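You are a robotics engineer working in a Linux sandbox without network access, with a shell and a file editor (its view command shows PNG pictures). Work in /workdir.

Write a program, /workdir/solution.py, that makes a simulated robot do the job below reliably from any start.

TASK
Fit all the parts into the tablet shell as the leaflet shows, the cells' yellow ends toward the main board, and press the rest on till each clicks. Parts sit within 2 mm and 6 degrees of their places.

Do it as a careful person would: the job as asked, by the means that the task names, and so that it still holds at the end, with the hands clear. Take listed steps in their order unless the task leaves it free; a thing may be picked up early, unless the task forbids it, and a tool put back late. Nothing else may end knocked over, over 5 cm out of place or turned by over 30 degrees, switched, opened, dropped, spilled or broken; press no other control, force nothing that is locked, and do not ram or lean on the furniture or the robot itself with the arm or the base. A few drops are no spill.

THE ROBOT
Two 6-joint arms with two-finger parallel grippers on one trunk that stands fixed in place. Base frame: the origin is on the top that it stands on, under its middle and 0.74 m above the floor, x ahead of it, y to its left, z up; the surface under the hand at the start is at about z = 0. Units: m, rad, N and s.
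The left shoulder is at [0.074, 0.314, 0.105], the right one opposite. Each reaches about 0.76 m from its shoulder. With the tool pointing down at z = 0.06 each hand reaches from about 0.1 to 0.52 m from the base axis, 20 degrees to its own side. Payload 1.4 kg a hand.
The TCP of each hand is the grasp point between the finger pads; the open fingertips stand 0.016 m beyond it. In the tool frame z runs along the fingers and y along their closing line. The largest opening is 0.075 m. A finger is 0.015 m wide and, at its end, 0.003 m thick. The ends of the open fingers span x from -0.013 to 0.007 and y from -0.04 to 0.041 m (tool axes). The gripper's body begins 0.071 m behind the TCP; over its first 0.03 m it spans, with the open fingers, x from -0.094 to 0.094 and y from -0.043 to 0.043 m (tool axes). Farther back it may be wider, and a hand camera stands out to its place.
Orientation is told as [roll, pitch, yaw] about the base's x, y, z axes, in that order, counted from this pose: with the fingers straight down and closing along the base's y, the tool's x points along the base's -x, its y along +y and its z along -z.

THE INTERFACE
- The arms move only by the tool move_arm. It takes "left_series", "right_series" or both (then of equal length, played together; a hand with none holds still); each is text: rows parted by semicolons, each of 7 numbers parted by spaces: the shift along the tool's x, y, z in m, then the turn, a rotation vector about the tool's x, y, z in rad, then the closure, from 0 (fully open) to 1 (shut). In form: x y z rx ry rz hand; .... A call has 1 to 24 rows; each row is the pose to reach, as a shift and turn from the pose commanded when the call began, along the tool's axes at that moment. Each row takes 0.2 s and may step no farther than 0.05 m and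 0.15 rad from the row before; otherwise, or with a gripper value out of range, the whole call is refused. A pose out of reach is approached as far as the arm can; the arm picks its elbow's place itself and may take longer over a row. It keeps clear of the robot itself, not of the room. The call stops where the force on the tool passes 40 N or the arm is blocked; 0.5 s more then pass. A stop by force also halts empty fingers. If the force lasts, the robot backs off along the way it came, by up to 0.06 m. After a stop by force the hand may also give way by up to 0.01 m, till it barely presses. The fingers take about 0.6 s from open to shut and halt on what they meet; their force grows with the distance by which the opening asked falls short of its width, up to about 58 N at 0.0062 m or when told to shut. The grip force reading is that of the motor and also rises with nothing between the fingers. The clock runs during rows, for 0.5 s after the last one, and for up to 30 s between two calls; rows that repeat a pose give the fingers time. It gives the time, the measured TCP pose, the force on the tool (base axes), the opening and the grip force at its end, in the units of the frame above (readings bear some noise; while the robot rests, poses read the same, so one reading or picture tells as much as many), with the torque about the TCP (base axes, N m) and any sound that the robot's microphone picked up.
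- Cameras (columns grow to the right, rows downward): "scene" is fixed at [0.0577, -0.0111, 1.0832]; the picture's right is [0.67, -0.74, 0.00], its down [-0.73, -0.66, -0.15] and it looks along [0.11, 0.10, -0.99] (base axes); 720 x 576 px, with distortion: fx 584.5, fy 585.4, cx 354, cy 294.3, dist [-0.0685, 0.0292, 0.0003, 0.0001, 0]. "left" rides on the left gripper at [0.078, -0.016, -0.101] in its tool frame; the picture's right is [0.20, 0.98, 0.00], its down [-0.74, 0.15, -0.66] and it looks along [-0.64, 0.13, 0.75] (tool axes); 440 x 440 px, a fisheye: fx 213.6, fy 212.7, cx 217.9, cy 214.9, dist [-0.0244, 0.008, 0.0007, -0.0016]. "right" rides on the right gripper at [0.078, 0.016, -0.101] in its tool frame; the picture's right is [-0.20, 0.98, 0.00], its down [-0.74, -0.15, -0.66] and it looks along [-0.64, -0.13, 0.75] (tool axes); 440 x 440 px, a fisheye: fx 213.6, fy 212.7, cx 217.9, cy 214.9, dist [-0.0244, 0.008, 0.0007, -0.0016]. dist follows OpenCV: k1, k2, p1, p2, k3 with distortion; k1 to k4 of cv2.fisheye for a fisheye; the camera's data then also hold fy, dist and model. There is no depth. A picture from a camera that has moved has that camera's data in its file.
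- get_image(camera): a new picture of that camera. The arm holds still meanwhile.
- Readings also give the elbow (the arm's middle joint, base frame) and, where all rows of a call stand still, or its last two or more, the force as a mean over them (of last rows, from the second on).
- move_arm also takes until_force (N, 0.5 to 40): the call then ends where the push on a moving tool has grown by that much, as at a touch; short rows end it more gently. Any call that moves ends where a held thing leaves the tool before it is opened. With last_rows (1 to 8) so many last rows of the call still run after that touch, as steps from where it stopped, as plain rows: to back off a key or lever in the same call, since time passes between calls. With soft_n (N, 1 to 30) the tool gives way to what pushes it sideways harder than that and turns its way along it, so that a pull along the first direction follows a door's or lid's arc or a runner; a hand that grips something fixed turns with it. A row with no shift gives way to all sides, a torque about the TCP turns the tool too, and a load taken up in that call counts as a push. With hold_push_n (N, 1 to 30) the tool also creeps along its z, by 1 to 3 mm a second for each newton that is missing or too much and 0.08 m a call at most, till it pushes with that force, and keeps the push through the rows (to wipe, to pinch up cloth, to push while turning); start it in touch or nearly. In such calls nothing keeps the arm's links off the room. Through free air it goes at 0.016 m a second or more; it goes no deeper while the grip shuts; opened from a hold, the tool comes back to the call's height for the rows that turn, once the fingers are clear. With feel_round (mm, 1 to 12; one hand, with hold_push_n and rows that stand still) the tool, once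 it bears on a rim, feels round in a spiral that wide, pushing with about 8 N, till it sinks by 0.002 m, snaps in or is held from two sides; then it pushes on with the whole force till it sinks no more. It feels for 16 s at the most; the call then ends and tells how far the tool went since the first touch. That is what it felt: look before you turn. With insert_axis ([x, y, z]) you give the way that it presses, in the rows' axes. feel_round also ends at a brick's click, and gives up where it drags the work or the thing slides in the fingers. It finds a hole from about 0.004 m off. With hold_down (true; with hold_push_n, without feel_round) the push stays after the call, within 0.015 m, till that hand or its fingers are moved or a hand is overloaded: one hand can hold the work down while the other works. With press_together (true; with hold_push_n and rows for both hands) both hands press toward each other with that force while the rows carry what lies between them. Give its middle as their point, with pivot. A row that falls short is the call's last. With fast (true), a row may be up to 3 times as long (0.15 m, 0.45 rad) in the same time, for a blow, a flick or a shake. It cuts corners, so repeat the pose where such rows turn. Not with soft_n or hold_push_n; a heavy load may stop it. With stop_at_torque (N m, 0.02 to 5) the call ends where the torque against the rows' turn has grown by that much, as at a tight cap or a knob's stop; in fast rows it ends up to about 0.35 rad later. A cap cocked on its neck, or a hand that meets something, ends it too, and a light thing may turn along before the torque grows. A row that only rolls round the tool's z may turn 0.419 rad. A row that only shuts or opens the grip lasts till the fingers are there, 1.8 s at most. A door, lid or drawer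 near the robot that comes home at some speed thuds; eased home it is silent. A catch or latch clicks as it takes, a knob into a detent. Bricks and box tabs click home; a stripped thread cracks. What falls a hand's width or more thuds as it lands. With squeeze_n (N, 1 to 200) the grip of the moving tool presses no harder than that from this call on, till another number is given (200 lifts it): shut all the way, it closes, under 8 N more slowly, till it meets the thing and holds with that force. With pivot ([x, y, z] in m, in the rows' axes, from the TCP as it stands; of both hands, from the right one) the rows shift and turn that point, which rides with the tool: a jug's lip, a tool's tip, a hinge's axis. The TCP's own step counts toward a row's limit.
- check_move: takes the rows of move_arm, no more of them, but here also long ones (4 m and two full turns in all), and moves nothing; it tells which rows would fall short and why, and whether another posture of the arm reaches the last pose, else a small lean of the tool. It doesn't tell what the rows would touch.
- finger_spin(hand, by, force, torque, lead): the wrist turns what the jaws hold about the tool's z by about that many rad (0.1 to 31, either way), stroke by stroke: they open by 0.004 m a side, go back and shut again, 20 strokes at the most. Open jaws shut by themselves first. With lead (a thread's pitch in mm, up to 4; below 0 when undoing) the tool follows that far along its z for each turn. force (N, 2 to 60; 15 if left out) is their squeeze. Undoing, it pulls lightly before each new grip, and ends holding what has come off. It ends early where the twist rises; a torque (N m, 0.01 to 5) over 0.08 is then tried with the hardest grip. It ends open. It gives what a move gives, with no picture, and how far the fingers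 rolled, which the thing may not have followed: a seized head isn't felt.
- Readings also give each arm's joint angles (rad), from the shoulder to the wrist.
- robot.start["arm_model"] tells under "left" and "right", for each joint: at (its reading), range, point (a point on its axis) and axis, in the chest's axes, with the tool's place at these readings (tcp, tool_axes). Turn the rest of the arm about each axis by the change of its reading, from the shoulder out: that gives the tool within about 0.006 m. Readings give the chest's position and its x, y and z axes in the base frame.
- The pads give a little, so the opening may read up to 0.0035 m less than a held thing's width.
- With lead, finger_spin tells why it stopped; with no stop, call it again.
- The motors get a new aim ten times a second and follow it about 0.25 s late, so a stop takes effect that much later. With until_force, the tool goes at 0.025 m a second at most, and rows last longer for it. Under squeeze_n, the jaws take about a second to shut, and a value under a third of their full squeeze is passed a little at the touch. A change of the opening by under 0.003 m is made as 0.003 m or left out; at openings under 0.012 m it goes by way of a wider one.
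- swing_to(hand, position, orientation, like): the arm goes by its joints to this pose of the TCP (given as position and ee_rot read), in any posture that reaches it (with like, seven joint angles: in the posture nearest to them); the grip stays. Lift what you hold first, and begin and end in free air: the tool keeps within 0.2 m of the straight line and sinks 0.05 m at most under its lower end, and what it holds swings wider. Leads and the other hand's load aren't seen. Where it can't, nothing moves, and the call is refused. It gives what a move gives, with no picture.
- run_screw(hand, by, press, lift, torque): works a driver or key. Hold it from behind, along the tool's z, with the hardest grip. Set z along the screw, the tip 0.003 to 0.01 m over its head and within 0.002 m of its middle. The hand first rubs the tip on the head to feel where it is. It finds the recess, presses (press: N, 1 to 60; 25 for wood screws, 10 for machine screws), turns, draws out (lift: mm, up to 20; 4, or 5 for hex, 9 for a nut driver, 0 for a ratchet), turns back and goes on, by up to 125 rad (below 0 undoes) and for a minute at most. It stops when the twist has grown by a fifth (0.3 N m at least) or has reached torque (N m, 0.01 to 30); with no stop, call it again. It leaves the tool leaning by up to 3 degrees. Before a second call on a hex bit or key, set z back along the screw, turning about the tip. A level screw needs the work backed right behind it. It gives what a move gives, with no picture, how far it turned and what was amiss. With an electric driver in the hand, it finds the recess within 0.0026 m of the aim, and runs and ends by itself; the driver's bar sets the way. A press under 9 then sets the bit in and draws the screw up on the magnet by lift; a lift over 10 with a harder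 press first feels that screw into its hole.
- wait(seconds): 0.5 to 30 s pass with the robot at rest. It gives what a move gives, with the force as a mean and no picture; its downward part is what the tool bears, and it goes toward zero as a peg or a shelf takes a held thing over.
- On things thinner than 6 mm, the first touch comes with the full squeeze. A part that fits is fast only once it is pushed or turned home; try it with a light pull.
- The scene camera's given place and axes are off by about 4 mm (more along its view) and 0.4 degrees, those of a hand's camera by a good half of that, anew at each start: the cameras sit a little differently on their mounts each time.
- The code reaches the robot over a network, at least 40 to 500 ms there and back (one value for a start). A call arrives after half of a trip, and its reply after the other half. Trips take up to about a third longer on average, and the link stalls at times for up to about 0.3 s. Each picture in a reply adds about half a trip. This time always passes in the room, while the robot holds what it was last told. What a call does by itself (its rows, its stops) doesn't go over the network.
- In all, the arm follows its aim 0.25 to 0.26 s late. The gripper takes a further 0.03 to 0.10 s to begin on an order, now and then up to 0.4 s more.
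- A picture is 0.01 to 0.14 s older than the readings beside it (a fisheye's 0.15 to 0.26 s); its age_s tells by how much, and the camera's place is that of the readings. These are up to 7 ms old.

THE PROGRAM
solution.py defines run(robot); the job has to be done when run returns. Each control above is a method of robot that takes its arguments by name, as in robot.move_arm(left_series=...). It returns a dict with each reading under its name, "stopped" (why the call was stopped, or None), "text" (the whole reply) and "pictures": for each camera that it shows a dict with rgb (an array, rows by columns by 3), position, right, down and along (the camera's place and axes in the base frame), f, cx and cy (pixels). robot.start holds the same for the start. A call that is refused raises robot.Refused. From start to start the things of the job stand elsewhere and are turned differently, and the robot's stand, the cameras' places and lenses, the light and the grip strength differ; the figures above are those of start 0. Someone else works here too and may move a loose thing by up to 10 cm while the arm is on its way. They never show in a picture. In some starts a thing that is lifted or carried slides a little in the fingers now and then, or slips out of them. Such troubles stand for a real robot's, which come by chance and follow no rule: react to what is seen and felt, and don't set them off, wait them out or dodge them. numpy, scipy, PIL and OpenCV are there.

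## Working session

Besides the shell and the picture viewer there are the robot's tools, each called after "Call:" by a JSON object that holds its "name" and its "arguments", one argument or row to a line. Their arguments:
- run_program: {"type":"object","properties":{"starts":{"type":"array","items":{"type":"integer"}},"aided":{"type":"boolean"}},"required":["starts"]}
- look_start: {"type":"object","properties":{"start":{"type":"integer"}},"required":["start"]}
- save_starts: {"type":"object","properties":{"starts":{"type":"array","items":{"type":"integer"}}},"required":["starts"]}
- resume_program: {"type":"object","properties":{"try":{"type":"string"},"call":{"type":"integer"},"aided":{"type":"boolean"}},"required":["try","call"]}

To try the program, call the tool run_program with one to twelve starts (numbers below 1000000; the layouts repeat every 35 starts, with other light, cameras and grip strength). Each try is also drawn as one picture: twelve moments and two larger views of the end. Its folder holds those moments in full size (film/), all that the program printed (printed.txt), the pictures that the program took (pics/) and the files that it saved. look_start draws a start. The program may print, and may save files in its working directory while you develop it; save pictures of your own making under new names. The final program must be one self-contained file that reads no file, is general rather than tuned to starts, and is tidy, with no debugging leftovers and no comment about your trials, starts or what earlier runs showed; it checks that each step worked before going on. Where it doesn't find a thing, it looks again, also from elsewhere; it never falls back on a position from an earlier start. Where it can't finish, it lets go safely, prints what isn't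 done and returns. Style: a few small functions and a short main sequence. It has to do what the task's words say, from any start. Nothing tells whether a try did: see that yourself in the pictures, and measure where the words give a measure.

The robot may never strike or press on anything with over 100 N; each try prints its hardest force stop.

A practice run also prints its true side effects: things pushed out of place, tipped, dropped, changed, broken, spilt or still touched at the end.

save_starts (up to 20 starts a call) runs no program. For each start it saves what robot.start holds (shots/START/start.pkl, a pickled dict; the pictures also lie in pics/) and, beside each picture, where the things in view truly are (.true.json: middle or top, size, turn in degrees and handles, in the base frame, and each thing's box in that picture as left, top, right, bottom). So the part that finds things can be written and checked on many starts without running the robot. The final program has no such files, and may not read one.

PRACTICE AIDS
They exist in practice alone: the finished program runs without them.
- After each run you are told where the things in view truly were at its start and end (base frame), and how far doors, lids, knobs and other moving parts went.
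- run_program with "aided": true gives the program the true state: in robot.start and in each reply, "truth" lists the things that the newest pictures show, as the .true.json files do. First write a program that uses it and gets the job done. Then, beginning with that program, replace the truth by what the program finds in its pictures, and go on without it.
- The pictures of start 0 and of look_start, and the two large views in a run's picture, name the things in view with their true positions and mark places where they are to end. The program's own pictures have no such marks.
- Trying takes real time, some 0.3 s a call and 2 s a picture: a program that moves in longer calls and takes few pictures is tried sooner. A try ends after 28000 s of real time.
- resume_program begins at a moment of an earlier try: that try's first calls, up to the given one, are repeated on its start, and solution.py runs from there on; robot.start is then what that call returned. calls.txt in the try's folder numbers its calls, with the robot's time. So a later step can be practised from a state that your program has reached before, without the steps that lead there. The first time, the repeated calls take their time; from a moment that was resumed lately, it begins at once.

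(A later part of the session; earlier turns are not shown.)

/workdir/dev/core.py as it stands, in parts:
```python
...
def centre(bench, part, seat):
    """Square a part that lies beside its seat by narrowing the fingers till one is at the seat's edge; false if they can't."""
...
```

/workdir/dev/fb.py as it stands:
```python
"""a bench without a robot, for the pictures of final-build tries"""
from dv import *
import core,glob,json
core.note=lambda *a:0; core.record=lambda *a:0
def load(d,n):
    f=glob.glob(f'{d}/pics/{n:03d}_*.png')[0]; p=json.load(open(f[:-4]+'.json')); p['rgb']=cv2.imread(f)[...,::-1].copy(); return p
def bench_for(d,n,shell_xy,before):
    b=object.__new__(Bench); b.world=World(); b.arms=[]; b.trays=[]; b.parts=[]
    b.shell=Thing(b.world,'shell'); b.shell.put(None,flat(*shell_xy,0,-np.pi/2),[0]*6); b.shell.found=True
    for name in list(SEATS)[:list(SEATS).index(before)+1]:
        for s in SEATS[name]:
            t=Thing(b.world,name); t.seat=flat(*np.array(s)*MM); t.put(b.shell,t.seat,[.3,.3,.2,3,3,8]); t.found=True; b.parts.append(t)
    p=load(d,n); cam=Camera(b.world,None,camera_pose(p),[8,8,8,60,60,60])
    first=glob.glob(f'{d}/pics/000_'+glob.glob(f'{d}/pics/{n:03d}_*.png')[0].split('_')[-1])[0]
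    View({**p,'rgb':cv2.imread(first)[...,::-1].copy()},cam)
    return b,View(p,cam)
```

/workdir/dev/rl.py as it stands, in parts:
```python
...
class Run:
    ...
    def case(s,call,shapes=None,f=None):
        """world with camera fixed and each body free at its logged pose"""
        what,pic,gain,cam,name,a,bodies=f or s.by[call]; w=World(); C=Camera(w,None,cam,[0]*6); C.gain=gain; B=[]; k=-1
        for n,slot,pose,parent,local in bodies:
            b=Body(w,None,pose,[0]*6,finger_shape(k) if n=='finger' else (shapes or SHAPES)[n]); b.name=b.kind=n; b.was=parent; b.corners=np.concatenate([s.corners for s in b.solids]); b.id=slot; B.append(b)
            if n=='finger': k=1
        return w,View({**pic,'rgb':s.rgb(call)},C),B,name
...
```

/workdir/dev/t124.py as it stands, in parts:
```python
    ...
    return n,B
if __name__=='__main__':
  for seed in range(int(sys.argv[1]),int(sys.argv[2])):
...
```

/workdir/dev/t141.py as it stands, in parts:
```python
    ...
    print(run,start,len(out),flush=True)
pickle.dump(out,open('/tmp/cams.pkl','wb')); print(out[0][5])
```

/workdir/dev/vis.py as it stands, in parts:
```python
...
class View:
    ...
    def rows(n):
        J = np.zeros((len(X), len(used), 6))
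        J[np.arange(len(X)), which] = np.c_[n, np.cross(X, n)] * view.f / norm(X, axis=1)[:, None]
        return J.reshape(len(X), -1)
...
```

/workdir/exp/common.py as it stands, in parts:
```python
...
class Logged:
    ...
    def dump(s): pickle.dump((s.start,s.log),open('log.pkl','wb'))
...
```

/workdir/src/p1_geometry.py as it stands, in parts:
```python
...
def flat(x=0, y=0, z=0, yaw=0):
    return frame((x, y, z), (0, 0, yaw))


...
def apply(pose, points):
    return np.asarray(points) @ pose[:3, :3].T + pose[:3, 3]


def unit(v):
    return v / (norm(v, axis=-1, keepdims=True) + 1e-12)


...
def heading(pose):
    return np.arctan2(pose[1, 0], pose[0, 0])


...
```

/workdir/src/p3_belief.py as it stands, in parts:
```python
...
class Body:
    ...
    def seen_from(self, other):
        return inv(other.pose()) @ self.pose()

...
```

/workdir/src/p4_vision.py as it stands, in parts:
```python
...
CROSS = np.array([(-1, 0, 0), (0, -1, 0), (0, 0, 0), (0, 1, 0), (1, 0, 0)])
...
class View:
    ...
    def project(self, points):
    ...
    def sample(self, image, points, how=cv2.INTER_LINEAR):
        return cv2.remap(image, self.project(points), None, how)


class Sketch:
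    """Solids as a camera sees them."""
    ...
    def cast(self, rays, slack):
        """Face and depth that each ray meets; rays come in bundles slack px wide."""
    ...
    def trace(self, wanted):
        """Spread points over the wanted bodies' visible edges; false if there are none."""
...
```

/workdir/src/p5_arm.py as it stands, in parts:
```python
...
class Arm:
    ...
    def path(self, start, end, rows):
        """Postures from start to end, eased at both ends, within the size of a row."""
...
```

```bash
cd /workdir/dev && cat > t142.py <<'E'
"""measures of a camera's heading"""
import sys
from rl import *
import fb
H=np.radians(np.arange(0,90,7.5))
def outline_score(v,B,b):
    pose=b.local.copy(); res=[]
    for h in H:
        b.local=pose@flat(yaw=h)
        sk=Sketch(v,B); solids=b.solids
        if not sk.trace([b]): res.append((0,0,0)); continue
        loc=apply(inv(sk.poses[B.index(b)]),sk.points); top=loc[:,2]<solids[0].offsets[0]+1e-4
        top&=abs(loc[:,:2]).max(1)>solids[0].corners[:,0].max()-1e-4
        sight=unit(sk.points); along=np.cross(sight,sk.across); px=v.project(sight); st=v.project(sight+along/v.focal)-px
        ang=2*np.arctan2(st[:,1],st[:,0]); want=-np.c_[np.cos(ang),np.sin(ang)]
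        ln=cv2.remap(v.lines,px[None],None,cv2.INTER_LINEAR)[0]
        C=((ln*want).sum(1)*top).sum()/(top.sum()+2)
        # per-face means
        t=np.linspace(-1,1,25)*solids[0].corners[:,0].max()*1.55; g=np.array([(x,y,solids[0].offsets[0]) for x in t for y in t if x*x+y*y<=t[-1]**2])
        rays=unit(apply(inv(v.camera.pose())@pose,g))[:,None]+CROSS*.7/v.focal
        face=sk.cast(rays,3)[0]; seen=v.sample(v.ycc,rays)[:,2,0]
        ids,inv_=np.unique(face,return_inverse=True); A=np.eye(len(ids))[inv_.reshape(face.shape)].mean(1)
        prior=sk.paints[ids]; W=np.diag((12/prior[:,3])**2*.3)
        m=np.linalg.solve(A.T@A+W,A.T@seen+W@prior[:,0]); D=np.sqrt((((A@m-seen)**2).sum()+(m-prior[:,0])@W@(m-prior[:,0]))/len(seen))
        res.append((C,D,top.sum()))
    b.local=pose
    return np.array(res)
if __name__=='__main__':
    out=[]; R=None
    for run,start,c,name,f,tr in pickle.load(open('/tmp/cams.pkl','rb'))[int(sys.argv[1])::2]:
        if R is None or R.key!=(run,start): R=Run(run,start); R.key=(run,start)
        w,v,B,_=R.case(c,f=f); b=[b for b in B if b.name==name][0]
        b.local=flat(*b.local[:3,3],np.radians(tr['yaw'])) if tr['tilt']<4 else b.local@flat(yaw=np.radians(tr['yaw'])-heading(b.local))
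        sh=[x for x in B if x.name=='shell'][0]; rel=b.seen_from(sh)[:3,3]*1e3
        fing=[x for x in B if x.name=='finger']
        dist=norm(fing[0].pose()[:3,3]/2+fing[1].pose()[:3,3]/2-b.pose()[:3,3])*1e3 if fing else 999
        out.append((run,start,c,name,tr['tilt'],rel,dist,f[5][0]*f[5][2],outline_score(v,B,b),np.degrees(heading(f[6][[x[0] for x in f[6]].index(name)][2]))-tr['yaw']))
    pickle.dump(out,open(f'/tmp/head{sys.argv[1]}.pkl','wb'))
E
(python3 t142.py 0 & python3 t142.py 1; wait) 2>&1 | tail
cat > t143.py <<'E'
import pickle,numpy as np
np.set_printoptions(precision=2,suppress=True,linewidth=200)
o=pickle.load(open('/tmp/head0.pkl','rb'))+pickle.load(open('/tmp/head1.pkl','rb'))
H=(np.arange(0,90,7.5)+45)%90-45
for name in('small camera','large camera'):
  for lo,hi in((0,18),(18,999)):
    a=[x for x in o if x[3]==name and lo<=x[6]<hi and x[4]<25 and x[7]>.2]
    C=np.array([x[8][:,0] for x in a]); D=np.array([x[8][:,1] for x in a])
    print(name,lo,hi,len(a),'tracked heading err',np.percentile([abs((x[9]+45)%90-45) for x in a],[50,90,99,100]))
    print('  C best',np.percentile(abs(H[C.argmax(1)]),[50,75,90,95,99,100]),'C0-C45',np.percentile(C[:,0]-C[:,6],[0,1,5,50]))
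    print('  D best',np.percentile(abs(H[D.argmin(1)]),[50,75,90,95,99,100]),'D45/D0',np.percentile(D[:,6]/D[:,0],[0,1,5,50]))
E
python3 t143.py
```

```text
small camera 0 18 159 tracked heading err [0.62 1.56 4.12 4.34]
  C best [ 7.5  7.5 30.  30.  37.5 45. ] C0-C45 [-0.22 -0.19 -0.1   0.23]
  D best [ 0.   7.5 22.5 30.  45.  45. ] D45/D0 [0.92 0.95 0.99 1.15]
small camera 18 999 198 tracked heading err [0.48 1.65 4.24 5.9 ]
  C best [ 7.5   7.5  15.   17.25 37.73 45.  ] C0-C45 [-0.14 -0.11 -0.06  0.16]
  D best [ 0.   7.5  7.5 37.5 45.  45. ] D45/D0 [0.88 0.92 0.98 1.27]
large camera 0 18 85 tracked heading err [0.69 2.   5.37 5.47]
  C best [ 0.   7.5  7.5  7.5 16.2 22.5] C0-C45 [-0.08 -0.06  0.02  0.22]
  D best [ 0.   0.  16.5 28.5 45.  45. ] D45/D0 [0.97 0.98 1.   1.08]
large camera 18 999 159 tracked heading err [0.58 1.55 4.75 5.12]
  C best [ 0.   7.5  7.5 15.  28.8 45. ] C0-C45 [-0.06 -0.06 -0.02  0.23]
  D best [ 0.    3.75 45.   45.   45.   45.  ] D45/D0 [0.83 0.87 0.92 1.17]
```

```bash
cd /workdir/dev && cat > t144.py <<'E'
"""rectified tops of the cameras"""
import sys
from rl import *
o=pickle.load(open('/tmp/head0.pkl','rb'))+pickle.load(open('/tmp/head1.pkl','rb'))
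sel={(x[0],x[1],x[2]):x for x in o}
out=[]; R=None
for run,start,c,name,f,tr in pickle.load(open('/tmp/cams.pkl','rb')):
    if R is None or R.key!=(run,start): R=Run(run,start); R.key=(run,start)
    w,v,B,_=R.case(c,f=f); b=[b for b in B if b.name==name][0]; x=sel[run,start,c]
    b.local=flat(*b.local[:3,3],np.radians(tr['yaw'])) if tr['tilt']<4 else b.local@flat(yaw=np.radians(tr['yaw'])-heading(b.local))
    hw=b.solids[0].corners[:,0].max(); t=np.linspace(-2,2,65)*hw
    g=np.stack(np.broadcast_arrays(t,t[:,None],b.solids[0].offsets[0]),-1)
    P=apply(inv(v.camera.pose())@b.pose(),g); im=v.sample(v.ycc,P,cv2.INTER_CUBIC)
    sk=Sketch(v,B); own=sk.body_of[sk.cast(unit(P).reshape(-1,1,3),1)[0]].reshape(65,65)
    fing=np.isin(own,[k for k,q in enumerate(B) if q.name=='finger'])
    out.append((run,start,c,name,tr['tilt'],x[6],x[7],im,fing,apply(inv(b.pose()),v.camera.pose()[:3,3]),x[5]))
pickle.dump(out,open('/tmp/tops.pkl','wb'))
E
python3 t144.py
cat > t145.py <<'E'
import pickle,numpy as np,cv2,sys
o=[x for x in pickle.load(open('/tmp/tops.pkl','rb')) if x[5]>18 and x[6]>.2]
rng=np.random.default_rng(1); tiles=[]
for name in('small camera','large camera'):
    a=[x for x in o if x[3]==name]
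    for k in rng.choice(len(a),36,replace=False):
        x=a[k]; t=cv2.resize(np.clip(x[7][...,0],0,255).astype(np.uint8),(130,130),interpolation=cv2.INTER_CUBIC); t=cv2.cvtColor(t,cv2.COLOR_GRAY2BGR)
        cv2.putText(t,f'{x[1]}/{x[2]}',(2,12),0,.4,(0,255,255),1); tiles.append(t)
cv2.imwrite('/workdir/v/a.png',np.vstack([np.hstack(tiles[i:i+12]) for i in range(0,72,12)]))
E
python3 t145.py
```

```text
(no output)
```

View /workdir/v/a.png

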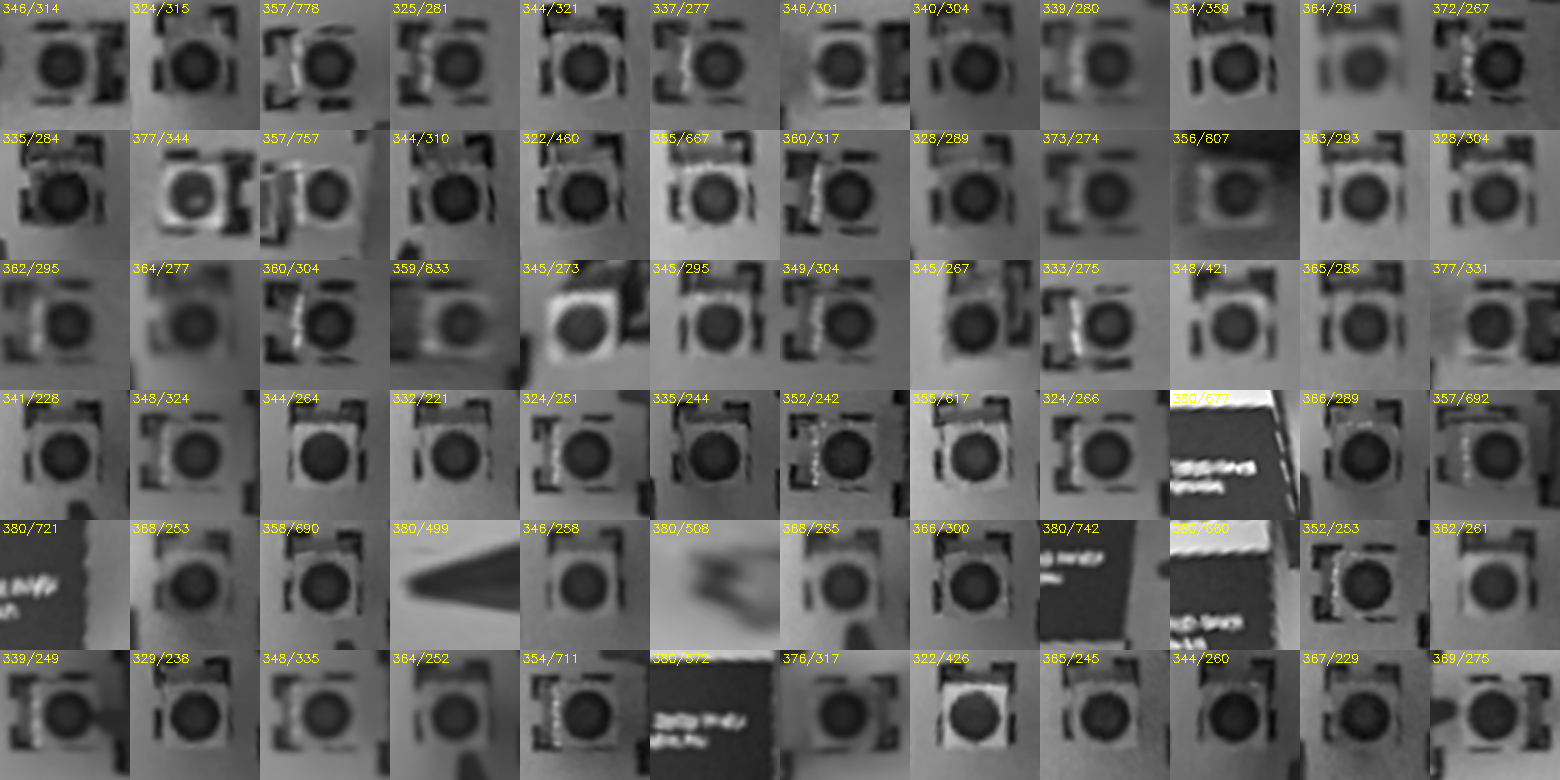

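```bash
cd /workdir && sed -n 300,335p runs/056_start409/calls.txt | tr '\n' ';'; echo; cat > dev/t146.py <<'E'
import glob,re,os,collections
n=collections.Counter(); rows=[]
for d in sorted(glob.glob('/workdir/runs/0[345]*_start*')):
    run,start=map(int,re.findall(r'(\d+)_start(\d+)',d)[0])
    if not os.path.exists(d+'/log.txt') or run in(35,36,37,40,41,42,43,47,54): continue
    name=None
    for l in open(d+'/log.txt'):
        w=l.split()
        if len(w)<3 or w[0]=='.': continue
        if w[2]=='PART': name=' '.join(w[3:-1]); n[name,'carry']+=1
        if w[2]=='DONE': n[name,'done']+=1
        if w[2]=='centre': n[name,'centre']+=1
        if name and 'camera' in name and w[2] in('centre','squeezed','centred'): rows.append(f'{run} {start} {name[:5]} '+' '.join(w[2:]))
for k in dict.fromkeys(a for a,b in n): print(k,[n[k,x] for x in('done','carry','centre')])
print('\n'.join(rows[-75:]))
E
python3 dev/t146.py
```

```text
300 355.5 s move_arm;301 355.9 s get_image;302 357.1 s check_move;303 361.6 s move_arm;304 361.9 s get_image;305 363.7 s move_arm;306 364.8 s move_arm;307 365.1 s get_image;308 366.4 s move_arm;309 366.8 s get_image;310 368.1 s move_arm;311 368.4 s get_image;312 370.2 s move_arm;313 371.2 s move_arm;314 372.4 s move_arm;315 373.3 s swing_to;316 373.6 s get_image;317 375.0 s check_move;318 376.4 s move_arm;319 377.4 s move_arm;320 377.7 s get_image;321 379.7 s move_arm;322 380.1 s get_image;323 381.5 s move_arm;324 381.8 s get_image;325 383.2 s move_arm;326 385.6 s move_arm;327 387.8 s move_arm;328 389.2 s move_arm;329 390.4 s move_arm;330 391.3 s swing_to;331 391.6 s get_image;332 392.3 s check_move;333 392.4 s check_move;334 395.5 s move_arm;335 395.8 s get_image;
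main board [110, 165, 37]
charging board [85, 95, 2]
cell [215, 266, 2]
motor [83, 84, 4]
large camera [83, 83, 4]
small camera [81, 105, 13]
speaker [323, 359, 40]
long can [80, 82, 8]
short can [77, 125, 8]
long ribbon [76, 114, 4]
short ribbon [151, 167, 20]
spreader [73, 103, 4]
32 300 small centre [ 1.32 -0.39 0. ] right (1, 0, np.False_) False
32 300 small squeezed 12.9 0.5955525549183327 [-0.84 0.56 0.28 1.09 -3.37 -1.34]
32 300 small centred [ 0.28 -0.16 0.64 -2.42 3.06 9.15]
33 305 small centre [ 1.92 -0.54 0. ] right (1, 0, np.False_) False
33 305 small squeezed 11.6 0.8958632846434722 [ 0.86 1.5 0.92 1.36 2.32 -0.93]
33 305 small centred [-0.35 0.44 1. 18.31 14.57 1.77]
34 308 large centre [-0.15 1.73 0. ] left (0, 0, np.False_) False
34 308 large squeezed 17.2 -1.0881420542254716 [-1.16 -0.5 -1.14 -0.47 -2.98 1.38]
34 308 large centred [ -0.05 -0.28 1.45 25.12 -29.33 -1.08]
34 308 small centre [0.1 0.06 0. ] left (0, 0, np.False_) False
34 308 small squeezed 13.0 -1.1940851628822746 [ -4.56 0.45 -3.45 -6.24 -15.59 3.17]
34 308 small centred [ -0.09 0.04 1.22 -29.09 31.25 -11.29]
38 310 small centre [-0.87 2.07 0. ] left (0, 0, np.False_) False
38 310 small squeezed 13.2 -0.516596317928053 [-0.5 1.4 0.42 -6.9 -1.62 1.71]
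38 310 small centred [-0.79 1.84 0.24 -4.77 -8.74 -1.34]
38 310 small centre [-0.79 1.84 0. ] left (0, 0, np.False_) False
38 310 small squeezed 11.5 -0.22821771912401312 [ 0.3 2.49 0.44 -10.18 1.44 0.75]
38 310 small centred [ -0.53 1.68 0.74 -0.93 -11.75 -12.59]
38 310 small centre [-0.53 1.68 0. ] left (0, 0, np.False_) False
38 310 small squeezed 13.700000000000001 -0.8205218948881821 [ 0.3 -1.62 -1.03 4.66 1.89 1.06]
38 310 small centred [ 1.87 -1.16 1.24 45.27 -23.23 -26.53]
38 310 small centre [ 1.87 -1.16 0. ] left (1, 0, np.False_) False
38 310 small squeezed 13.700000000000001 0.5678727559154106 [-0.37 -0.73 -2.36 1.99 -2.15 2.41]
38 310 small centred [ 0.83 -2.92 0.96 -214.63 -116.26 -56.7 ]
38 310 small centre [ 0.83 -2.92 0. ] left (0, 0, np.False_) False
38 310 small squeezed 10.9 0.04364541053741844 [-0.24 0.58 -0.13 1.36 -1.16 -0.91]
38 310 small centred [ 0.81 -1.08 0.56 -238.13 -84.65 -25.68]
44 327 large centre [ 0.08 -1.18 0. ] left (0, 0, np.False_) False
44 327 large squeezed 17.5 0.7167309328360294 [-0.89 -0.6 0.78 2.89 -1.25 0.25]
44 327 large centred [ 0.28 -0.4 1.46 -23.01 -41.66 14.48]
45 330 small centre [ 0.02 -1.52 0. ] right (0, 2, np.False_) False
45 330 small squeezed 12.9 -0.9061852775904544 [-0.07 0.13 1.01 -7.72 1.29 -2.59]
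45 330 small centred [ -0.18 -0.61 1.11 -67.5 -3.91 -19.35]
49 345 small centre [-1.24 0.72 0. ] left (1, 0, np.False_) False
49 345 small centred [-2.1 0.78 1.07 -8.89 -7.18 -1.45]
49 345 small centre [-3.73 1.18 0. ] left (1, 0, np.False_) False
49 345 small squeezed 11.2 -0.45914215599535124 [-1.06 -0.67 0.25 0.25 -3.46 0.33]
49 345 small centred [ -0.43 0.4 0.77 45.85 160.81 4.8 ]
49 346 large centre [ 1.6 -0.3 0. ] left (1, 0, np.False_) False
49 346 large squeezed 17.4 0.3864671193502273 [ 0.15 0.63 -0.45 -0.32 0.02 -0.52]
49 346 large centred [ 0.5 0.12 1.08 29.4 -10.88 -10.71]
49 348 small centre [-0.15 0.07 0. ] right (1, 0, np.False_) False
49 348 small centred [ 0.25 0.29 0.96 -11.86 5.01 -20.8 ]
50 355 small centre [1.51 0.13 0. ] right (1, 0, np.False_) False
50 355 small squeezed 12.9 0.3268002967593553 [ 0.37 -0.39 0.08 1.39 0.09 2.44]
50 355 small centred [ 0.2 0.68 0.11 -34.69 -12.6 0.5 ]
51 357 large centre [0.25 1.55 0. ] left (0, 0, np.False_) False
51 357 large squeezed 18.700000000000003 -0.966318803035604 [-0.4 -0.1 2.18 -1.42 -1.22 1.22]
51 357 large centred [ 0.11 0.35 1.21 9.74 -30.9 -9.22]
```

```bash
cd /workdir && cp solution.py bak/final_v1.py && cp -r src bak/src_ctx16_v1 && cat > solution.py <<'E'
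def run(robot):
    print(robot.start['text'])
    print([t for t in robot.start.get('truth', []) if 'small' in t['name']])
    print([t for t in robot.get_image(camera='left').get('truth', []) if 'small' in t['name']])
E
cat src/p7_plan.py
```

```text
# ---------------------------------------------------------------- choosing a grip

HULL = np.array([(.076, 0, -.14, 1), (-.01, .064, -.09, 1), (-.01, -.064, -.09, 1), (-.056, 0, -.13, 1)])
BULK = np.array([.015, .03, .03, .06, .05, .055])
SPREAD = np.transpose([(0, .045 * side, 0, 1) for side in BOTH])
KNUCKLE = MM * np.array([(-8.5, 3.5, -4), (-12, 3.5, -8), (-17, 4, -13), (-21, 6, -18), (-25, 7, -23), (-30, 8, -28), (-36, 14, -36), (-42, 20, -45)])
GAP, EDGE = .0035, .005
REFUSALS = 30
Way = collections.namedtuple('Way', 'cost arm grip width shallow mark target')
NO_WAY = Way(np.inf, *[None] * 6)


def strain(bench, arm, poses):
    """Cost of bringing the tool to each pose and just above it: infinite out of reach, high near obstacles."""
    links, both = arm.links, np.array([poses, raised(poses, .015)])
    angles, miss = links.inverse(both)
    reached = ((norm(miss[..., :3], axis=-1) < MM) & (norm(miss[..., 3:], axis=-1) < .01)).all(0)
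    spare = np.minimum(angles - links.limits[0], links.limits[1] - angles).min((0, -1))
    hull = np.stack([*(poses @ point for point in HULL), links.joint(angles[0], 2), links.joint(angles[0], 4)], -2)[..., :3]
    x, y, z = np.moveaxis(apply(inv(bench.shell.pose()), hull), -1, 0)
    base = np.where(z < .19, .085 - norm(hull[..., :2] - links.base[:2], axis=-1), -1)
    post, wall, table = .08 - norm(hull[..., :2] - (-.04, 0), axis=-1), x - .5, .02 - z
    leaflet, rack = np.minimum(y - .18 - .25 * z, .26 - abs(x - .04)), np.minimum(y - .16 - .6 * z, -.4 - x)
    crowded = np.maximum(0, (np.max([base, post, wall, table, leaflet, rack], 0) + BULK).max(-1))
    x, y, z, _ = np.moveaxis(inv(bench.shell.pose()) @ poses @ SPREAD, -2, 0)
    crowded = crowded + .03 * ((x < -.405) & (y > .125) & (z < .055)).any(-1)
    reached &= (wall + BULK).max(-1) < .024
    reached &= (links.sense * angles[0, ..., 0] > -np.pi / 2) | (apply(inv(bench.shell.pose()), links.base)[0] < .25)
    for posture in arm.barred:
        reached &= norm((angles[0] - posture) / [.1, .1, .1, .1, .1, .3], axis=-1) > 1
    return np.where(reached, 12 * np.maximum(0, .2 - spare) + 35 * np.maximum(0, 1 - angles[0, ..., 2]) ** 2 + 150 * crowded, np.inf)


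def finger_room(poses, widths, gap, things, margin=.0007):
    """How far the tool can sink from each pose, with the fingers anywhere from widths apart to gap wider a side."""
    rings = [(x, y, 0) for x in (-.0053, -.0018, .0018, .0053) for y in np.linspace(0, gap + .0028, 3)]
    rings += [(x, y, z) for x, thickness, z in KNUCKLE for y in (.001, gap + thickness)]
    points = np.array(rings) + np.multiply.outer(widths, [0, .5, 0])[..., None, :]
    points = np.concatenate([points, points * [1, -1, 1]], -2)
    points = points @ np.swapaxes(poses[..., :3, :3], -1, -2) + poses[..., None, :3, 3]
    return headroom(points, things, margin).min(-1)


def grips(bench, part, pose, gap=GAP, lifting=True):
    """Ways to take a part at a pose: tool poses in its axes, widths, whether the tips must touch down, marks, costs.

    They touch down where they can't get enough of the part's sides between them otherwise,
    but not beside a ledge that they would then grip too. Narrow grips leave the part on the camera's side."""
    ways = itertools.product(enumerate(HANDLES[part.name]), (0, 2), np.arange(-6, 7) / 10, (0, -.15, .15))
    poses, sizes, marks, costs = [], [], [], []
    for (k, (x, y, quarter, *size)), half, lean, roll in ways:
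        if lean < -.25 or not roll:
            poses.append(flat(x * MM, y * MM, 0, (quarter + half) * np.pi / 2) @ frame(turn=(roll, lean, 0)) @ DOWN)
            sizes.append(size)
            marks.append((k, half, lean > .15))
            hidden = poses[-1][:2, 0] @ (x, y) * MM / part.radius * (size[0] < 13)
            costs.append(4 * abs(lean) + 12 * lean ** 2 + 25 * abs(roll) + .06 * np.hypot(x, y) + .01 * size[0] + 1.6 * hidden
                         + 1.5 * part.failed.count(marks[-1]))
    poses, (widths, top, lowest) = np.array(poses), np.transpose(sizes) * MM
    dip = .0053 * abs(poses[:, 2, 0])
    footprint, height = bench.ground(part, pose, 1)
    afloat = min(0, pose[2, 3]) + max(0, (apply(pose, footprint)[:, 2] - height).min() - MM)
    ground, inner, outer = [np.maximum(lowest + dip, afloat - finger_room(pose @ poses, *sweep, bench.known(part), margin))
                            for *sweep, margin in ((widths, gap, .0007), (widths, 0, .002), (widths + 2 * gap, 0, .0007))]
    bite = top + dip - ground
    scant = bite < (.004 if lifting else .002)
    ledge = scant & (np.maximum(ground, inner) > outer + MM) & lifting
    shallow = scant & ~ledge
    tipping = (lowest > 0) & (headroom(apply(pose, poses[:, :3, 3] + (0, 0, .002)), bench.known(part)) > .005)
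    poses[:, 2, 3] = np.where(shallow, ground, np.maximum(top - .0045 + dip / 2, ground + .0007))
    costs = costs + np.maximum(0, .003 - bite) * 700 + 4 * (bite < .0016) + 8 * (bite < .0012) + 3 * tipping + 3 * ledge
    return poses, widths, shallow, marks, costs


def release_height(bench, part, target, poses, widths):
    """How high above a target the part is let go, so that the fingers stay clear."""
    return np.maximum(.0033, .0012 - finger_room(target @ poses, widths, .002, bench.known(part)))


def choose(bench, poses, costs, limit=np.inf):
    """The arm and the number of the cheapest tool pose within a limit of strain that the robot agrees to, if there is one."""
    for _ in range(REFUSALS):
        strains = np.array([strain(bench, arm, poses) for arm in bench.arms])
        moves = [1.5 * arm.parked + norm(twist(inv(arm.tool.pose()) @ poses)[:, 3:], axis=1) / 2 for arm in bench.arms]
        total = np.where(strains < limit, strains, np.inf) + costs + moves
        a, k = np.unravel_index(total.argmin(), total.shape)
        if total[a, k] == np.inf:
            break
        if bench.use(bench.arms[a]).admits(poses[k]):
            return bench.arms[a], k
    return None, None


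def pressing(bench, point, ahead):
    """The arm and the turn of its tool for pressing on a point with the lower edge of the fingertips, which must not trail if they move ahead."""
    ways = list(itertools.product(np.arange(16) * np.pi / 8, (-.12, -.25, -.4, -.55, -.7, .12, .25, .4)))
    turns = np.array([flat(yaw=yaw) @ frame(turn=(0, lean, 0)) @ DOWN @ flat(np.sign(lean) * EDGE) for yaw, lean in ways])
    poses, leans = flat(*point) @ turns, np.array(ways)[:, 1]
    room = finger_room(poses, np.zeros(len(poses)), 0, bench.known())
    costs = 5 * abs(leans) + (leans > 0) + 700 * np.maximum(0, room.max() - room - MM) + 20 * (turns[:, :3, 3] @ ahead > 1e-6)
    arm, k = choose(bench, poses, costs)
    return arm, arm and turns[k]


def free_seats(bench, part):
    seats = [flat(*np.array(seat) * MM) for seat in SEATS[part.name]]
    taken = [other.seat for other in bench.parts if other.seat is not None and other is not part]
    return [seat for seat in seats if not any(np.allclose(seat, other) for other in taken)]


def resting_spots(bench, part):
    """Free places on the table in front of the shell, in the shell's axes."""
    shell = bench.shell.pose()
    spots = [flat(x, -.097 - max(part.radius, .03), 0, yaw) for x in np.arange(-2, 3) * .06 for yaw in np.arange(8) * np.pi / 4]
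    ring = np.array(list(itertools.product(np.linspace(-1, 1, 9), np.linspace(-1, 1, 9), [0]))) * (part.corners.max(0) + .012)
    points = np.array([apply(shell @ spot, ring) for spot in spots])
    free = (headroom(points, bench.known(part)) > points[..., 2] - MM).all(1)
    for x, y, _ in [(0, 0, 0)] + [arm.links.base for arm in bench.arms]:
        free &= (norm(points[..., :2] - (x, y), axis=-1) > (.11 if y else .06)).all(1)
    return [spot for spot, ok in zip(spots, free) if ok]


def cheapest(bench, part):
    """The cheapest way to take a part to a seat, or to a spot to regrip it at."""
    poses, widths, shallow, marks, costs = grips(bench, part, part.pose())
    shell, seats, ways = bench.shell.pose(), free_seats(bench, part), [NO_WAY]
    picks = {arm: costs + strain(bench, arm, part.pose() @ poses) + .5 * arm.parked for arm in bench.arms}

    def offer(targets, extras):
        for arm, pick in picks.items():
            best = np.argsort(pick)[:min(np.isfinite(pick).sum(), 1500 // len(targets))]
            if len(best):
                total = pick[best] + strain(bench, arm, shell @ np.array(targets)[:, None] @ poses[best])
                for target, extra, row in zip(targets, extras, total):
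                    row = row + 500 * release_height(bench, part, shell @ target, poses[best], widths[best])
                    k = best[row.argmin()]
                    ways.append(Way(row.min() + extra, arm, poses[k], widths[k], shallow[k], marks[k], target))

    offer(seats, [0] * len(seats))
    spots = resting_spots(bench, part) if min(way.cost for way in ways) > 5.7 and seats[0][2, 3] < .02 else []
    if spots:
        plain = poses[(np.array(marks)[:, 0] < 2) & (poses[:, 2, 2] < -.99)]
        onward = [strain(bench, arm, shell @ np.array(spots)[:, None] @ plain)
                  + strain(bench, arm, shell @ np.array(seats)[:, None] @ plain).min(0) for arm in bench.arms]
        offer(spots, 3 + np.min(onward, (0, 2)))
    return min(ways, key=lambda way: way.cost)


def plan(bench, part):
    """The cheapest way that the robot agrees to; its cost is infinite if there is none."""
    for _ in range(REFUSALS):
        way = cheapest(bench, part)
        if way.arm: note('  plan %.1f' % way.cost, way.arm.side, 'lean %.2f' % way.grip[2, 0], way.mark, way.shallow, way.target[:3, 3] * 1e3)  # dev
        poses = part.pose(), way.arm and bench.shell.pose() @ way.target
        if not way.arm or all(bench.use(way.arm).admits(pose @ way.grip) for pose in poses):
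            return way
    return NO_WAY


def awkwardness(bench, part, pose):
    """Cost of the easiest grip on a part at a pose."""
    poses, *_, costs = grips(bench, part, pose)
    best = np.argsort(costs)[:200]
    return min(30, *[(costs[best] + strain(bench, arm, pose @ poses[best])).min() for arm in bench.arms])


def better_place(bench, part):
    """A free spot behind a part, in its axes, and a push from there that makes it clearly easier to take; None if there is none."""
    pose, pushes = part.pose(), []
    bar = awkwardness(bench, part, pose) - 3
    for way in np.r_[np.eye(3)[:2], -np.eye(3)[:2]]:
        spot = -way * (part.corners.max(0) + .005)
        if abs(headroom(apply(pose, [spot]), bench.known(part), .004)[0]) > .0025:
            continue
        for length in np.arange(1, 20) * .007:
            shift = flat(yaw=heading(pose))[:3, :3] @ way * length
            footprint, height = bench.ground(part, flat(*shift) @ pose, 1)
            rise = height - apply(pose, footprint)[:, 2]
            if rise.max() > .0025 or np.percentile(rise, 40) < -.003 or not bench.allowed(part, part.place() + shift):
                break
            pushes.append((awkwardness(bench, part, flat(*shift) @ pose) + 20 * length, spot, shift))
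    cost, *push = min(pushes, key=lambda push: push[0], default=[bar])
    return push if cost < bar else None
```

Call:
{"name": "resume_program", "arguments": {
  "try": "056_start409",
  "call": 326,
  "aided": true
}}

```text
start 409: the program ran to its end; ended at 386 s after 1 calls; force stops 0; side effects: tb selfie is still touched; picture: runs/057_start409/film.png
truly, at the start (base frame, m): battery cell middle [0.144, 0.129, 0.002], turned 22.0 degrees; battery cell middle [0.165, 0.43, 0.005], turned -5.0 degrees; main board middle [0.134, -0.028, 0.002], turned 50.0 degrees; short ribbon middle [0.18, -0.176, 0.013], turned -96.0 degrees; short ribbon middle [0.176, -0.219, 0.013], turned -96.0 degrees; speaker box middle [0.276, 0.416, 0.015], turned -70.0 degrees; speaker box middle [0.291, 0.374, 0.015], turned -70.0 degrees; speaker box middle [0.306, 0.333, 0.015], turned -70.0 degrees; speaker box middle [0.321, 0.292, 0.015], turned -70.0 degrees; large camera middle [0.233, 0.33, 0.015], turned -70.0 degrees; small camera middle [0.249, 0.283, 0.015], turned -70.0 degrees; vibration motor middle [0.216, 0.377, 0.014], turned -70.0 degrees; charging board middle [0.187, -0.11, 0.014], turned 84.0 degrees; long ribbon middle [0.309, -0.237, 0.013], turned -96.0 degrees; long shield can middle [0.249, -0.17, 0.013], turned -96.0 degrees; short shield can middle [0.255, -0.11, 0.013], turned -96.0 degrees
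truly, at the end (base frame, m): battery cell middle [0.301, 0.05, 0.02], turned -90.0 degrees; battery cell middle [0.301, 0.13, 0.02], turned -90.0 degrees; main board middle [0.363, 0.09, 0.021], turned -90.0 degrees; short ribbon middle [0.18, -0.176, 0.013], turned -96.0 degrees; short ribbon middle [0.176, -0.22, 0.013], turned -96.0 degrees; speaker box middle [0.276, 0.416, 0.015], turned -70.0 degrees; speaker box middle [0.306, 0.333, 0.015], turned -70.0 degrees; speaker box middle [0.321, 0.292, 0.015], turned -70.0 degrees; large camera middle [0.365, 0.16, 0.021], turned -89.0 degrees; small camera middle [0.365, 0.02, 0.021], turned -139.0 degrees; vibration motor middle [0.315, 0.189, 0.02], turned -90.0 degrees; charging board middle [0.248, 0.09, 0.02], turned -90.0 degrees; long ribbon middle [0.31, -0.237, 0.013], turned -96.0 degrees; long shield can middle [0.249, -0.17, 0.013], turned -96.0 degrees; short shield can middle [0.255, -0.11, 0.013], turned -96.0 degrees; copper heat spreader middle [0.302, -0.145, 0.013], turned -96.0 degrees
t: 385.6
left_position: [0.3765, 0.0325, 0.0392]
left_ee_rot: [0.037, -0.073, 0.091]
left_contact_force: [1.9, -0.9, 9.8]
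left_mean force: [2.07, -1.07, 7.49]
left_wrist_torque: [0.05, 0.0, 0.02]
left_grip_width: 0.0
left_grasp_force: 0.0
left_joint angles: [0.66, 0.693, 0.0, 1.22, 1.199, 1.648, 0.75]
left_elbow: [0.209, 0.184, 0.3078]
right_position: [0.4349, -0.302, 0.5021]
right_ee_rot: [-0.002, -1.506, -0.005]
right_contact_force: [0.1, 0.1, -0.1]
right_mean force: [0.11, -0.11, 0.12]
right_wrist_torque: [-0.01, 0.0, -0.01]
right_grip_width: 0.075
right_grasp_force: 0.0
right_joint angles: [-0.003, -0.159, 0.0, 1.084, 0.71, 1.573, 0.0]
right_elbow: [0.038, -0.3, 0.3661]
left joints allow a turn about the tool's z of: [2.967, -1.222]
chest position: [-0.0001, 0.0, 0.1049]
chest axes: [[1.0, 0.0, 0.0001], [0.0, 1.0, 0.0], [-0.0001, 0.0, 1.0]]
[{'name': 'small camera', 'centre': [0.365, 0.02, 0.021], 'size': [0.011, 0.011, 0.006], 'yaw': -139.0, 'tilt': 2, 'foot_top_z': [0.018, 0.024]}]
[{'name': 'small camera', 'centre': [0.365, 0.02, 0.021], 'size': [0.011, 0.011, 0.006], 'yaw': -139.0, 'tilt': 2, 'foot_top_z': [0.018, 0.024]}]
```

Call:
{"name": "resume_program", "arguments": {
  "try": "056_start409",
  "call": 312,
  "aided": true
}}

```text
start 409: the program ran to its end; ended at 370 s after 1 calls; force stops 0; side effects: tb selfie is still touched; picture: runs/058_start409/film.png
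truly, at the start (base frame, m): battery cell middle [0.144, 0.129, 0.002], turned 22.0 degrees; battery cell middle [0.165, 0.43, 0.005], turned -5.0 degrees; main board middle [0.134, -0.028, 0.002], turned 50.0 degrees; short ribbon middle [0.18, -0.176, 0.013], turned -96.0 degrees; short ribbon middle [0.176, -0.219, 0.013], turned -96.0 degrees; speaker box middle [0.276, 0.416, 0.015], turned -70.0 degrees; speaker box middle [0.291, 0.374, 0.015], turned -70.0 degrees; speaker box middle [0.306, 0.333, 0.015], turned -70.0 degrees; speaker box middle [0.321, 0.292, 0.015], turned -70.0 degrees; large camera middle [0.233, 0.33, 0.015], turned -70.0 degrees; small camera middle [0.249, 0.283, 0.015], turned -70.0 degrees; vibration motor middle [0.216, 0.377, 0.014], turned -70.0 degrees; charging board middle [0.187, -0.11, 0.014], turned 84.0 degrees; long ribbon middle [0.309, -0.237, 0.013], turned -96.0 degrees; long shield can middle [0.249, -0.17, 0.013], turned -96.0 degrees; short shield can middle [0.255, -0.11, 0.013], turned -96.0 degrees
truly, at the end (base frame, m): battery cell middle [0.301, 0.05, 0.02], turned -90.0 degrees; battery cell middle [0.301, 0.13, 0.02], turned -90.0 degrees; main board middle [0.363, 0.09, 0.021], turned -90.0 degrees; short ribbon middle [0.18, -0.176, 0.013], turned -96.0 degrees; short ribbon middle [0.176, -0.22, 0.013], turned -96.0 degrees; speaker box middle [0.276, 0.416, 0.015], turned -70.0 degrees; speaker box middle [0.306, 0.333, 0.015], turned -70.0 degrees; speaker box middle [0.321, 0.292, 0.015], turned -70.0 degrees; large camera middle [0.365, 0.16, 0.021], turned -89.0 degrees; small camera middle [0.365, 0.02, 0.022], turned -139.0 degrees; vibration motor middle [0.315, 0.189, 0.02], turned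 -90.0 degrees; charging board middle [0.248, 0.09, 0.02], turned -90.0 degrees; long ribbon middle [0.31, -0.237, 0.013], turned -96.0 degrees; long shield can middle [0.249, -0.17, 0.013], turned -96.0 degrees; short shield can middle [0.255, -0.11, 0.013], turned -96.0 degrees; copper heat spreader middle [0.302, -0.145, 0.013], turned -96.0 degrees
t: 370.2
left_position: [0.3714, 0.0309, 0.0373]
left_ee_rot: [0.058, -0.04, 0.063]
left_contact_force: [1.9, -1.3, 0.6]
left_mean force: [1.9, -1.21, 0.23]
left_wrist_torque: [0.02, 0.0, 0.0]
left_grip_width: 0.0144
left_grasp_force: 6.1
left_joint angles: [0.668, 0.726, 0.0, 1.18, 1.246, 1.641, 0.733]
left_elbow: [0.213, 0.179, 0.3028]
right_position: [0.4349, -0.302, 0.5021]
right_ee_rot: [-0.002, -1.506, -0.005]
right_contact_force: [0.1, 0.1, -0.1]
right_mean force: [0.14, -0.13, 0.14]
right_wrist_torque: [-0.01, 0.0, -0.01]
right_grip_width: 0.075
right_grasp_force: 0.0
right_joint angles: [-0.005, -0.159, 0.0, 1.084, 0.71, 1.573, 0.0]
right_elbow: [0.038, -0.3, 0.3661]
left joints allow a turn about the tool's z of: [2.793, -1.222]
chest position: [-0.0001, 0.0, 0.1049]
chest axes: [[1.0, 0.0, 0.0], [0.0, 1.0, 0.0], [0.0, 0.0, 1.0]]
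[{'name': 'small camera', 'centre': [0.365, 0.02, 0.022], 'size': [0.011, 0.011, 0.006], 'yaw': -139.0, 'tilt': 0, 'foot_top_z': [0.019, 0.024]}]
[{'name': 'small camera', 'centre': [0.365, 0.02, 0.022], 'size': [0.011, 0.011, 0.006], 'yaw': -139.0, 'tilt': 0, 'foot_top_z': [0.019, 0.024]}]
```

```bash
cd /workdir && cp bak/final_v1.py solution.py && wc -l solution.py && diff -rq src bak/src_ctx16_v1
python3 - <<'E'
import glob,re,os,pickle,numpy as np
rows=[]
for d in sorted(glob.glob('/workdir/runs/0[345]*_start*')):
    run,start=map(int,re.findall(r'(\d+)_start(\d+)',d)[0])
    if not os.path.exists(d+'/log.txt') or not os.path.exists(d+'/log.pkl') or run in(35,36,37,40,41,42,43,47,54): continue
    calls=None; name=None
    for l in open(d+'/log.txt'):
        w=l.split()
        if len(w)<3 or w[0]=='.': continue
        if w[2]=='PART': name=' '.join(w[3:-1])
        if name and 'camera' in name and w[2] in('squeezed','closed'):
            if calls is None: calls=pickle.load(open(d+'/log.pkl','rb'))[0]
            n,k,r=calls[int(w[0])-1]
            side='left' if 'left_series' in k else 'right'
            asked=75*(1-float(k[side+'_series'].split()[-1]))
            rows.append((w[2],name,run,start,round(asked,1),round(r[side+'_grip_width']*1e3,1),r[side+'_grasp_force']))
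for r in rows:
    if r[0]=='squeezed': print(r)
for nm in('small camera','large camera'):
    a=np.array([r[5] for r in rows if r[0]=='closed' and r[1]==nm]); print(nm,len(a),np.sort(a)[:8],np.median(a),np.sort(a)[-12:])
E
```

```text
1768 solution.py
('squeezed', 'small camera', 32, 300, 12.2, 12.9, 0.0)
('squeezed', 'small camera', 33, 305, 12.8, 11.6, 0.3)
('squeezed', 'large camera', 34, 308, 17.2, 17.2, 0.0)
('squeezed', 'small camera', 34, 308, 13.4, 13.0, 0.1)
('squeezed', 'small camera', 38, 310, 12.0, 13.2, 0.0)
('squeezed', 'small camera', 38, 310, 11.5, 11.5, 2.1)
('squeezed', 'small camera', 38, 310, 12.6, 13.7, 0.2)
('squeezed', 'small camera', 38, 310, 12.1, 13.7, 0.2)
('squeezed', 'small camera', 38, 310, 11.1, 10.9, 1.3)
('squeezed', 'large camera', 44, 327, 16.4, 17.5, 0.0)
('squeezed', 'small camera', 45, 330, 12.8, 12.9, 0.0)
('squeezed', 'small camera', 49, 345, 11.9, 11.2, 0.2)
('squeezed', 'large camera', 49, 346, 15.8, 17.4, 0.1)
('squeezed', 'small camera', 50, 355, 11.7, 12.9, 0.0)
('squeezed', 'large camera', 51, 357, 16.9, 18.7, 8.2)
small camera 94 [0.  0.  0.  0.8 9.9 9.9 9.9 9.9] 10.0 [10.1 10.1 10.1 10.1 10.1 10.1 10.1 10.1 10.1 10.2 10.2 10.2]
large camera 83 [13.9 14.  14.  14.  14.1 14.1 14.1 14.2] 14.4 [14.5 14.5 14.5 14.5 14.5 14.5 14.5 14.5 14.5 14.5 14.6 14.6]
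```

```bash
cd /workdir && cat ed.py && cat exp/shove.py | head -60 && grep -n "\.force\b" src/*.py
```

```text
G='/workdir/src/p1_geometry.py'; S='/workdir/src/p2_shapes.py'; W='/workdir/src/p3_belief.py'; V='/workdir/src/p4_vision.py'; F='/workdir/src/p4b_search.py'
A='/workdir/src/p5_arm.py'; B='/workdir/src/p6_bench.py'; P='/workdir/src/p7_plan.py'; J='/workdir/src/p8_job.py'
def sub(p,a,b,n=1):
    s=open(p).read(); assert a in s,(p,a); open(p,'w').write(s.replace(a,b,n))
def between(p,a,b,new):
    s=open(p).read(); i=s.index(a); j=s.index(b,i) if b else len(s); open(p,'w').write(s[:i]+new+s[j:])
def job(robot):
    bench=Bench(robot); bench.survey(); tray=bench.trays[1]
    for name,spots in [('spreader',[(-25,58,0),(-25,19,0),(35,-25,80),(-10,65,10)]),('short ribbon',[(40,-35,0),(35,20,60),(-20,-45,90)]),('long ribbon',[(42,30,0),(0,-45,90)]),('short can',[(40,-20,20),(35,30,0)])]:
        part=[p for p in bench.parts if p.name==name][0]
        for spot in spots+[None]:
            for attempt in range(6):
                note('PART',name,attempt)
                way=approach(bench,part)
                if not way:
                    part.found=False; bench.seek([part],part.place(),NEARBY); continue
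                if way.cost>AWKWARD and shove(bench,part): continue
                if not way.arm: continue
                if pick(bench,part,way): break
                part.failed.append(way.mark)
                if not way.arm.go(raised(part.pose()@way.grip,.03)): way.arm.ease()
                part.loosen([2,2,.5,30,30,60])
            else:
                note('RESULT',name,'failed',(part.seen_from(tray)[:3,3]*1e3).round()); break
            note('RESULT',name,'attempts',attempt+1,'next',spot); part.failed=[]
            if spot is None: spot=dict(spreader=(-25,38,0),**{'short ribbon':(18,-80.5,0),'long ribbon':(66,55,0),'short can':(-55,-12,0)})[name]+(12,)
            target=lambda yaw: tray.seen_from(bench.shell)@flat(spot[0]*MM,spot[1]*MM,(spot+(5.2,))[3]*MM,np.radians(spot[2]+yaw))
            t=min((target(0),target(180)),key=lambda t: strain(bench,way.arm,(bench.shell.pose()@t@way.grip)[None])[0]+norm(twist(inv(part.pose())@bench.shell.pose()@t)[3:]))
            way=way._replace(target=t); place(bench,part,way); release(bench,part,way)
            if len(spot)==3: bench.settle(part); bench.look(way.arm,part,NUDGED)
src/p5_arm.py:108:        self.width, self.force = float(value('grip_width')), value('contact_force')
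src/p8_job.py:61:    note('   closed', arm.width, off * 1e3, 'plan z %.1f' % (way.grip[2, 3] * 1e3), arm.force)  # dev
src/p8_job.py:272:        note('   press', (0, 0), force, arm.force, bench.sounds[heard:])  # dev
```

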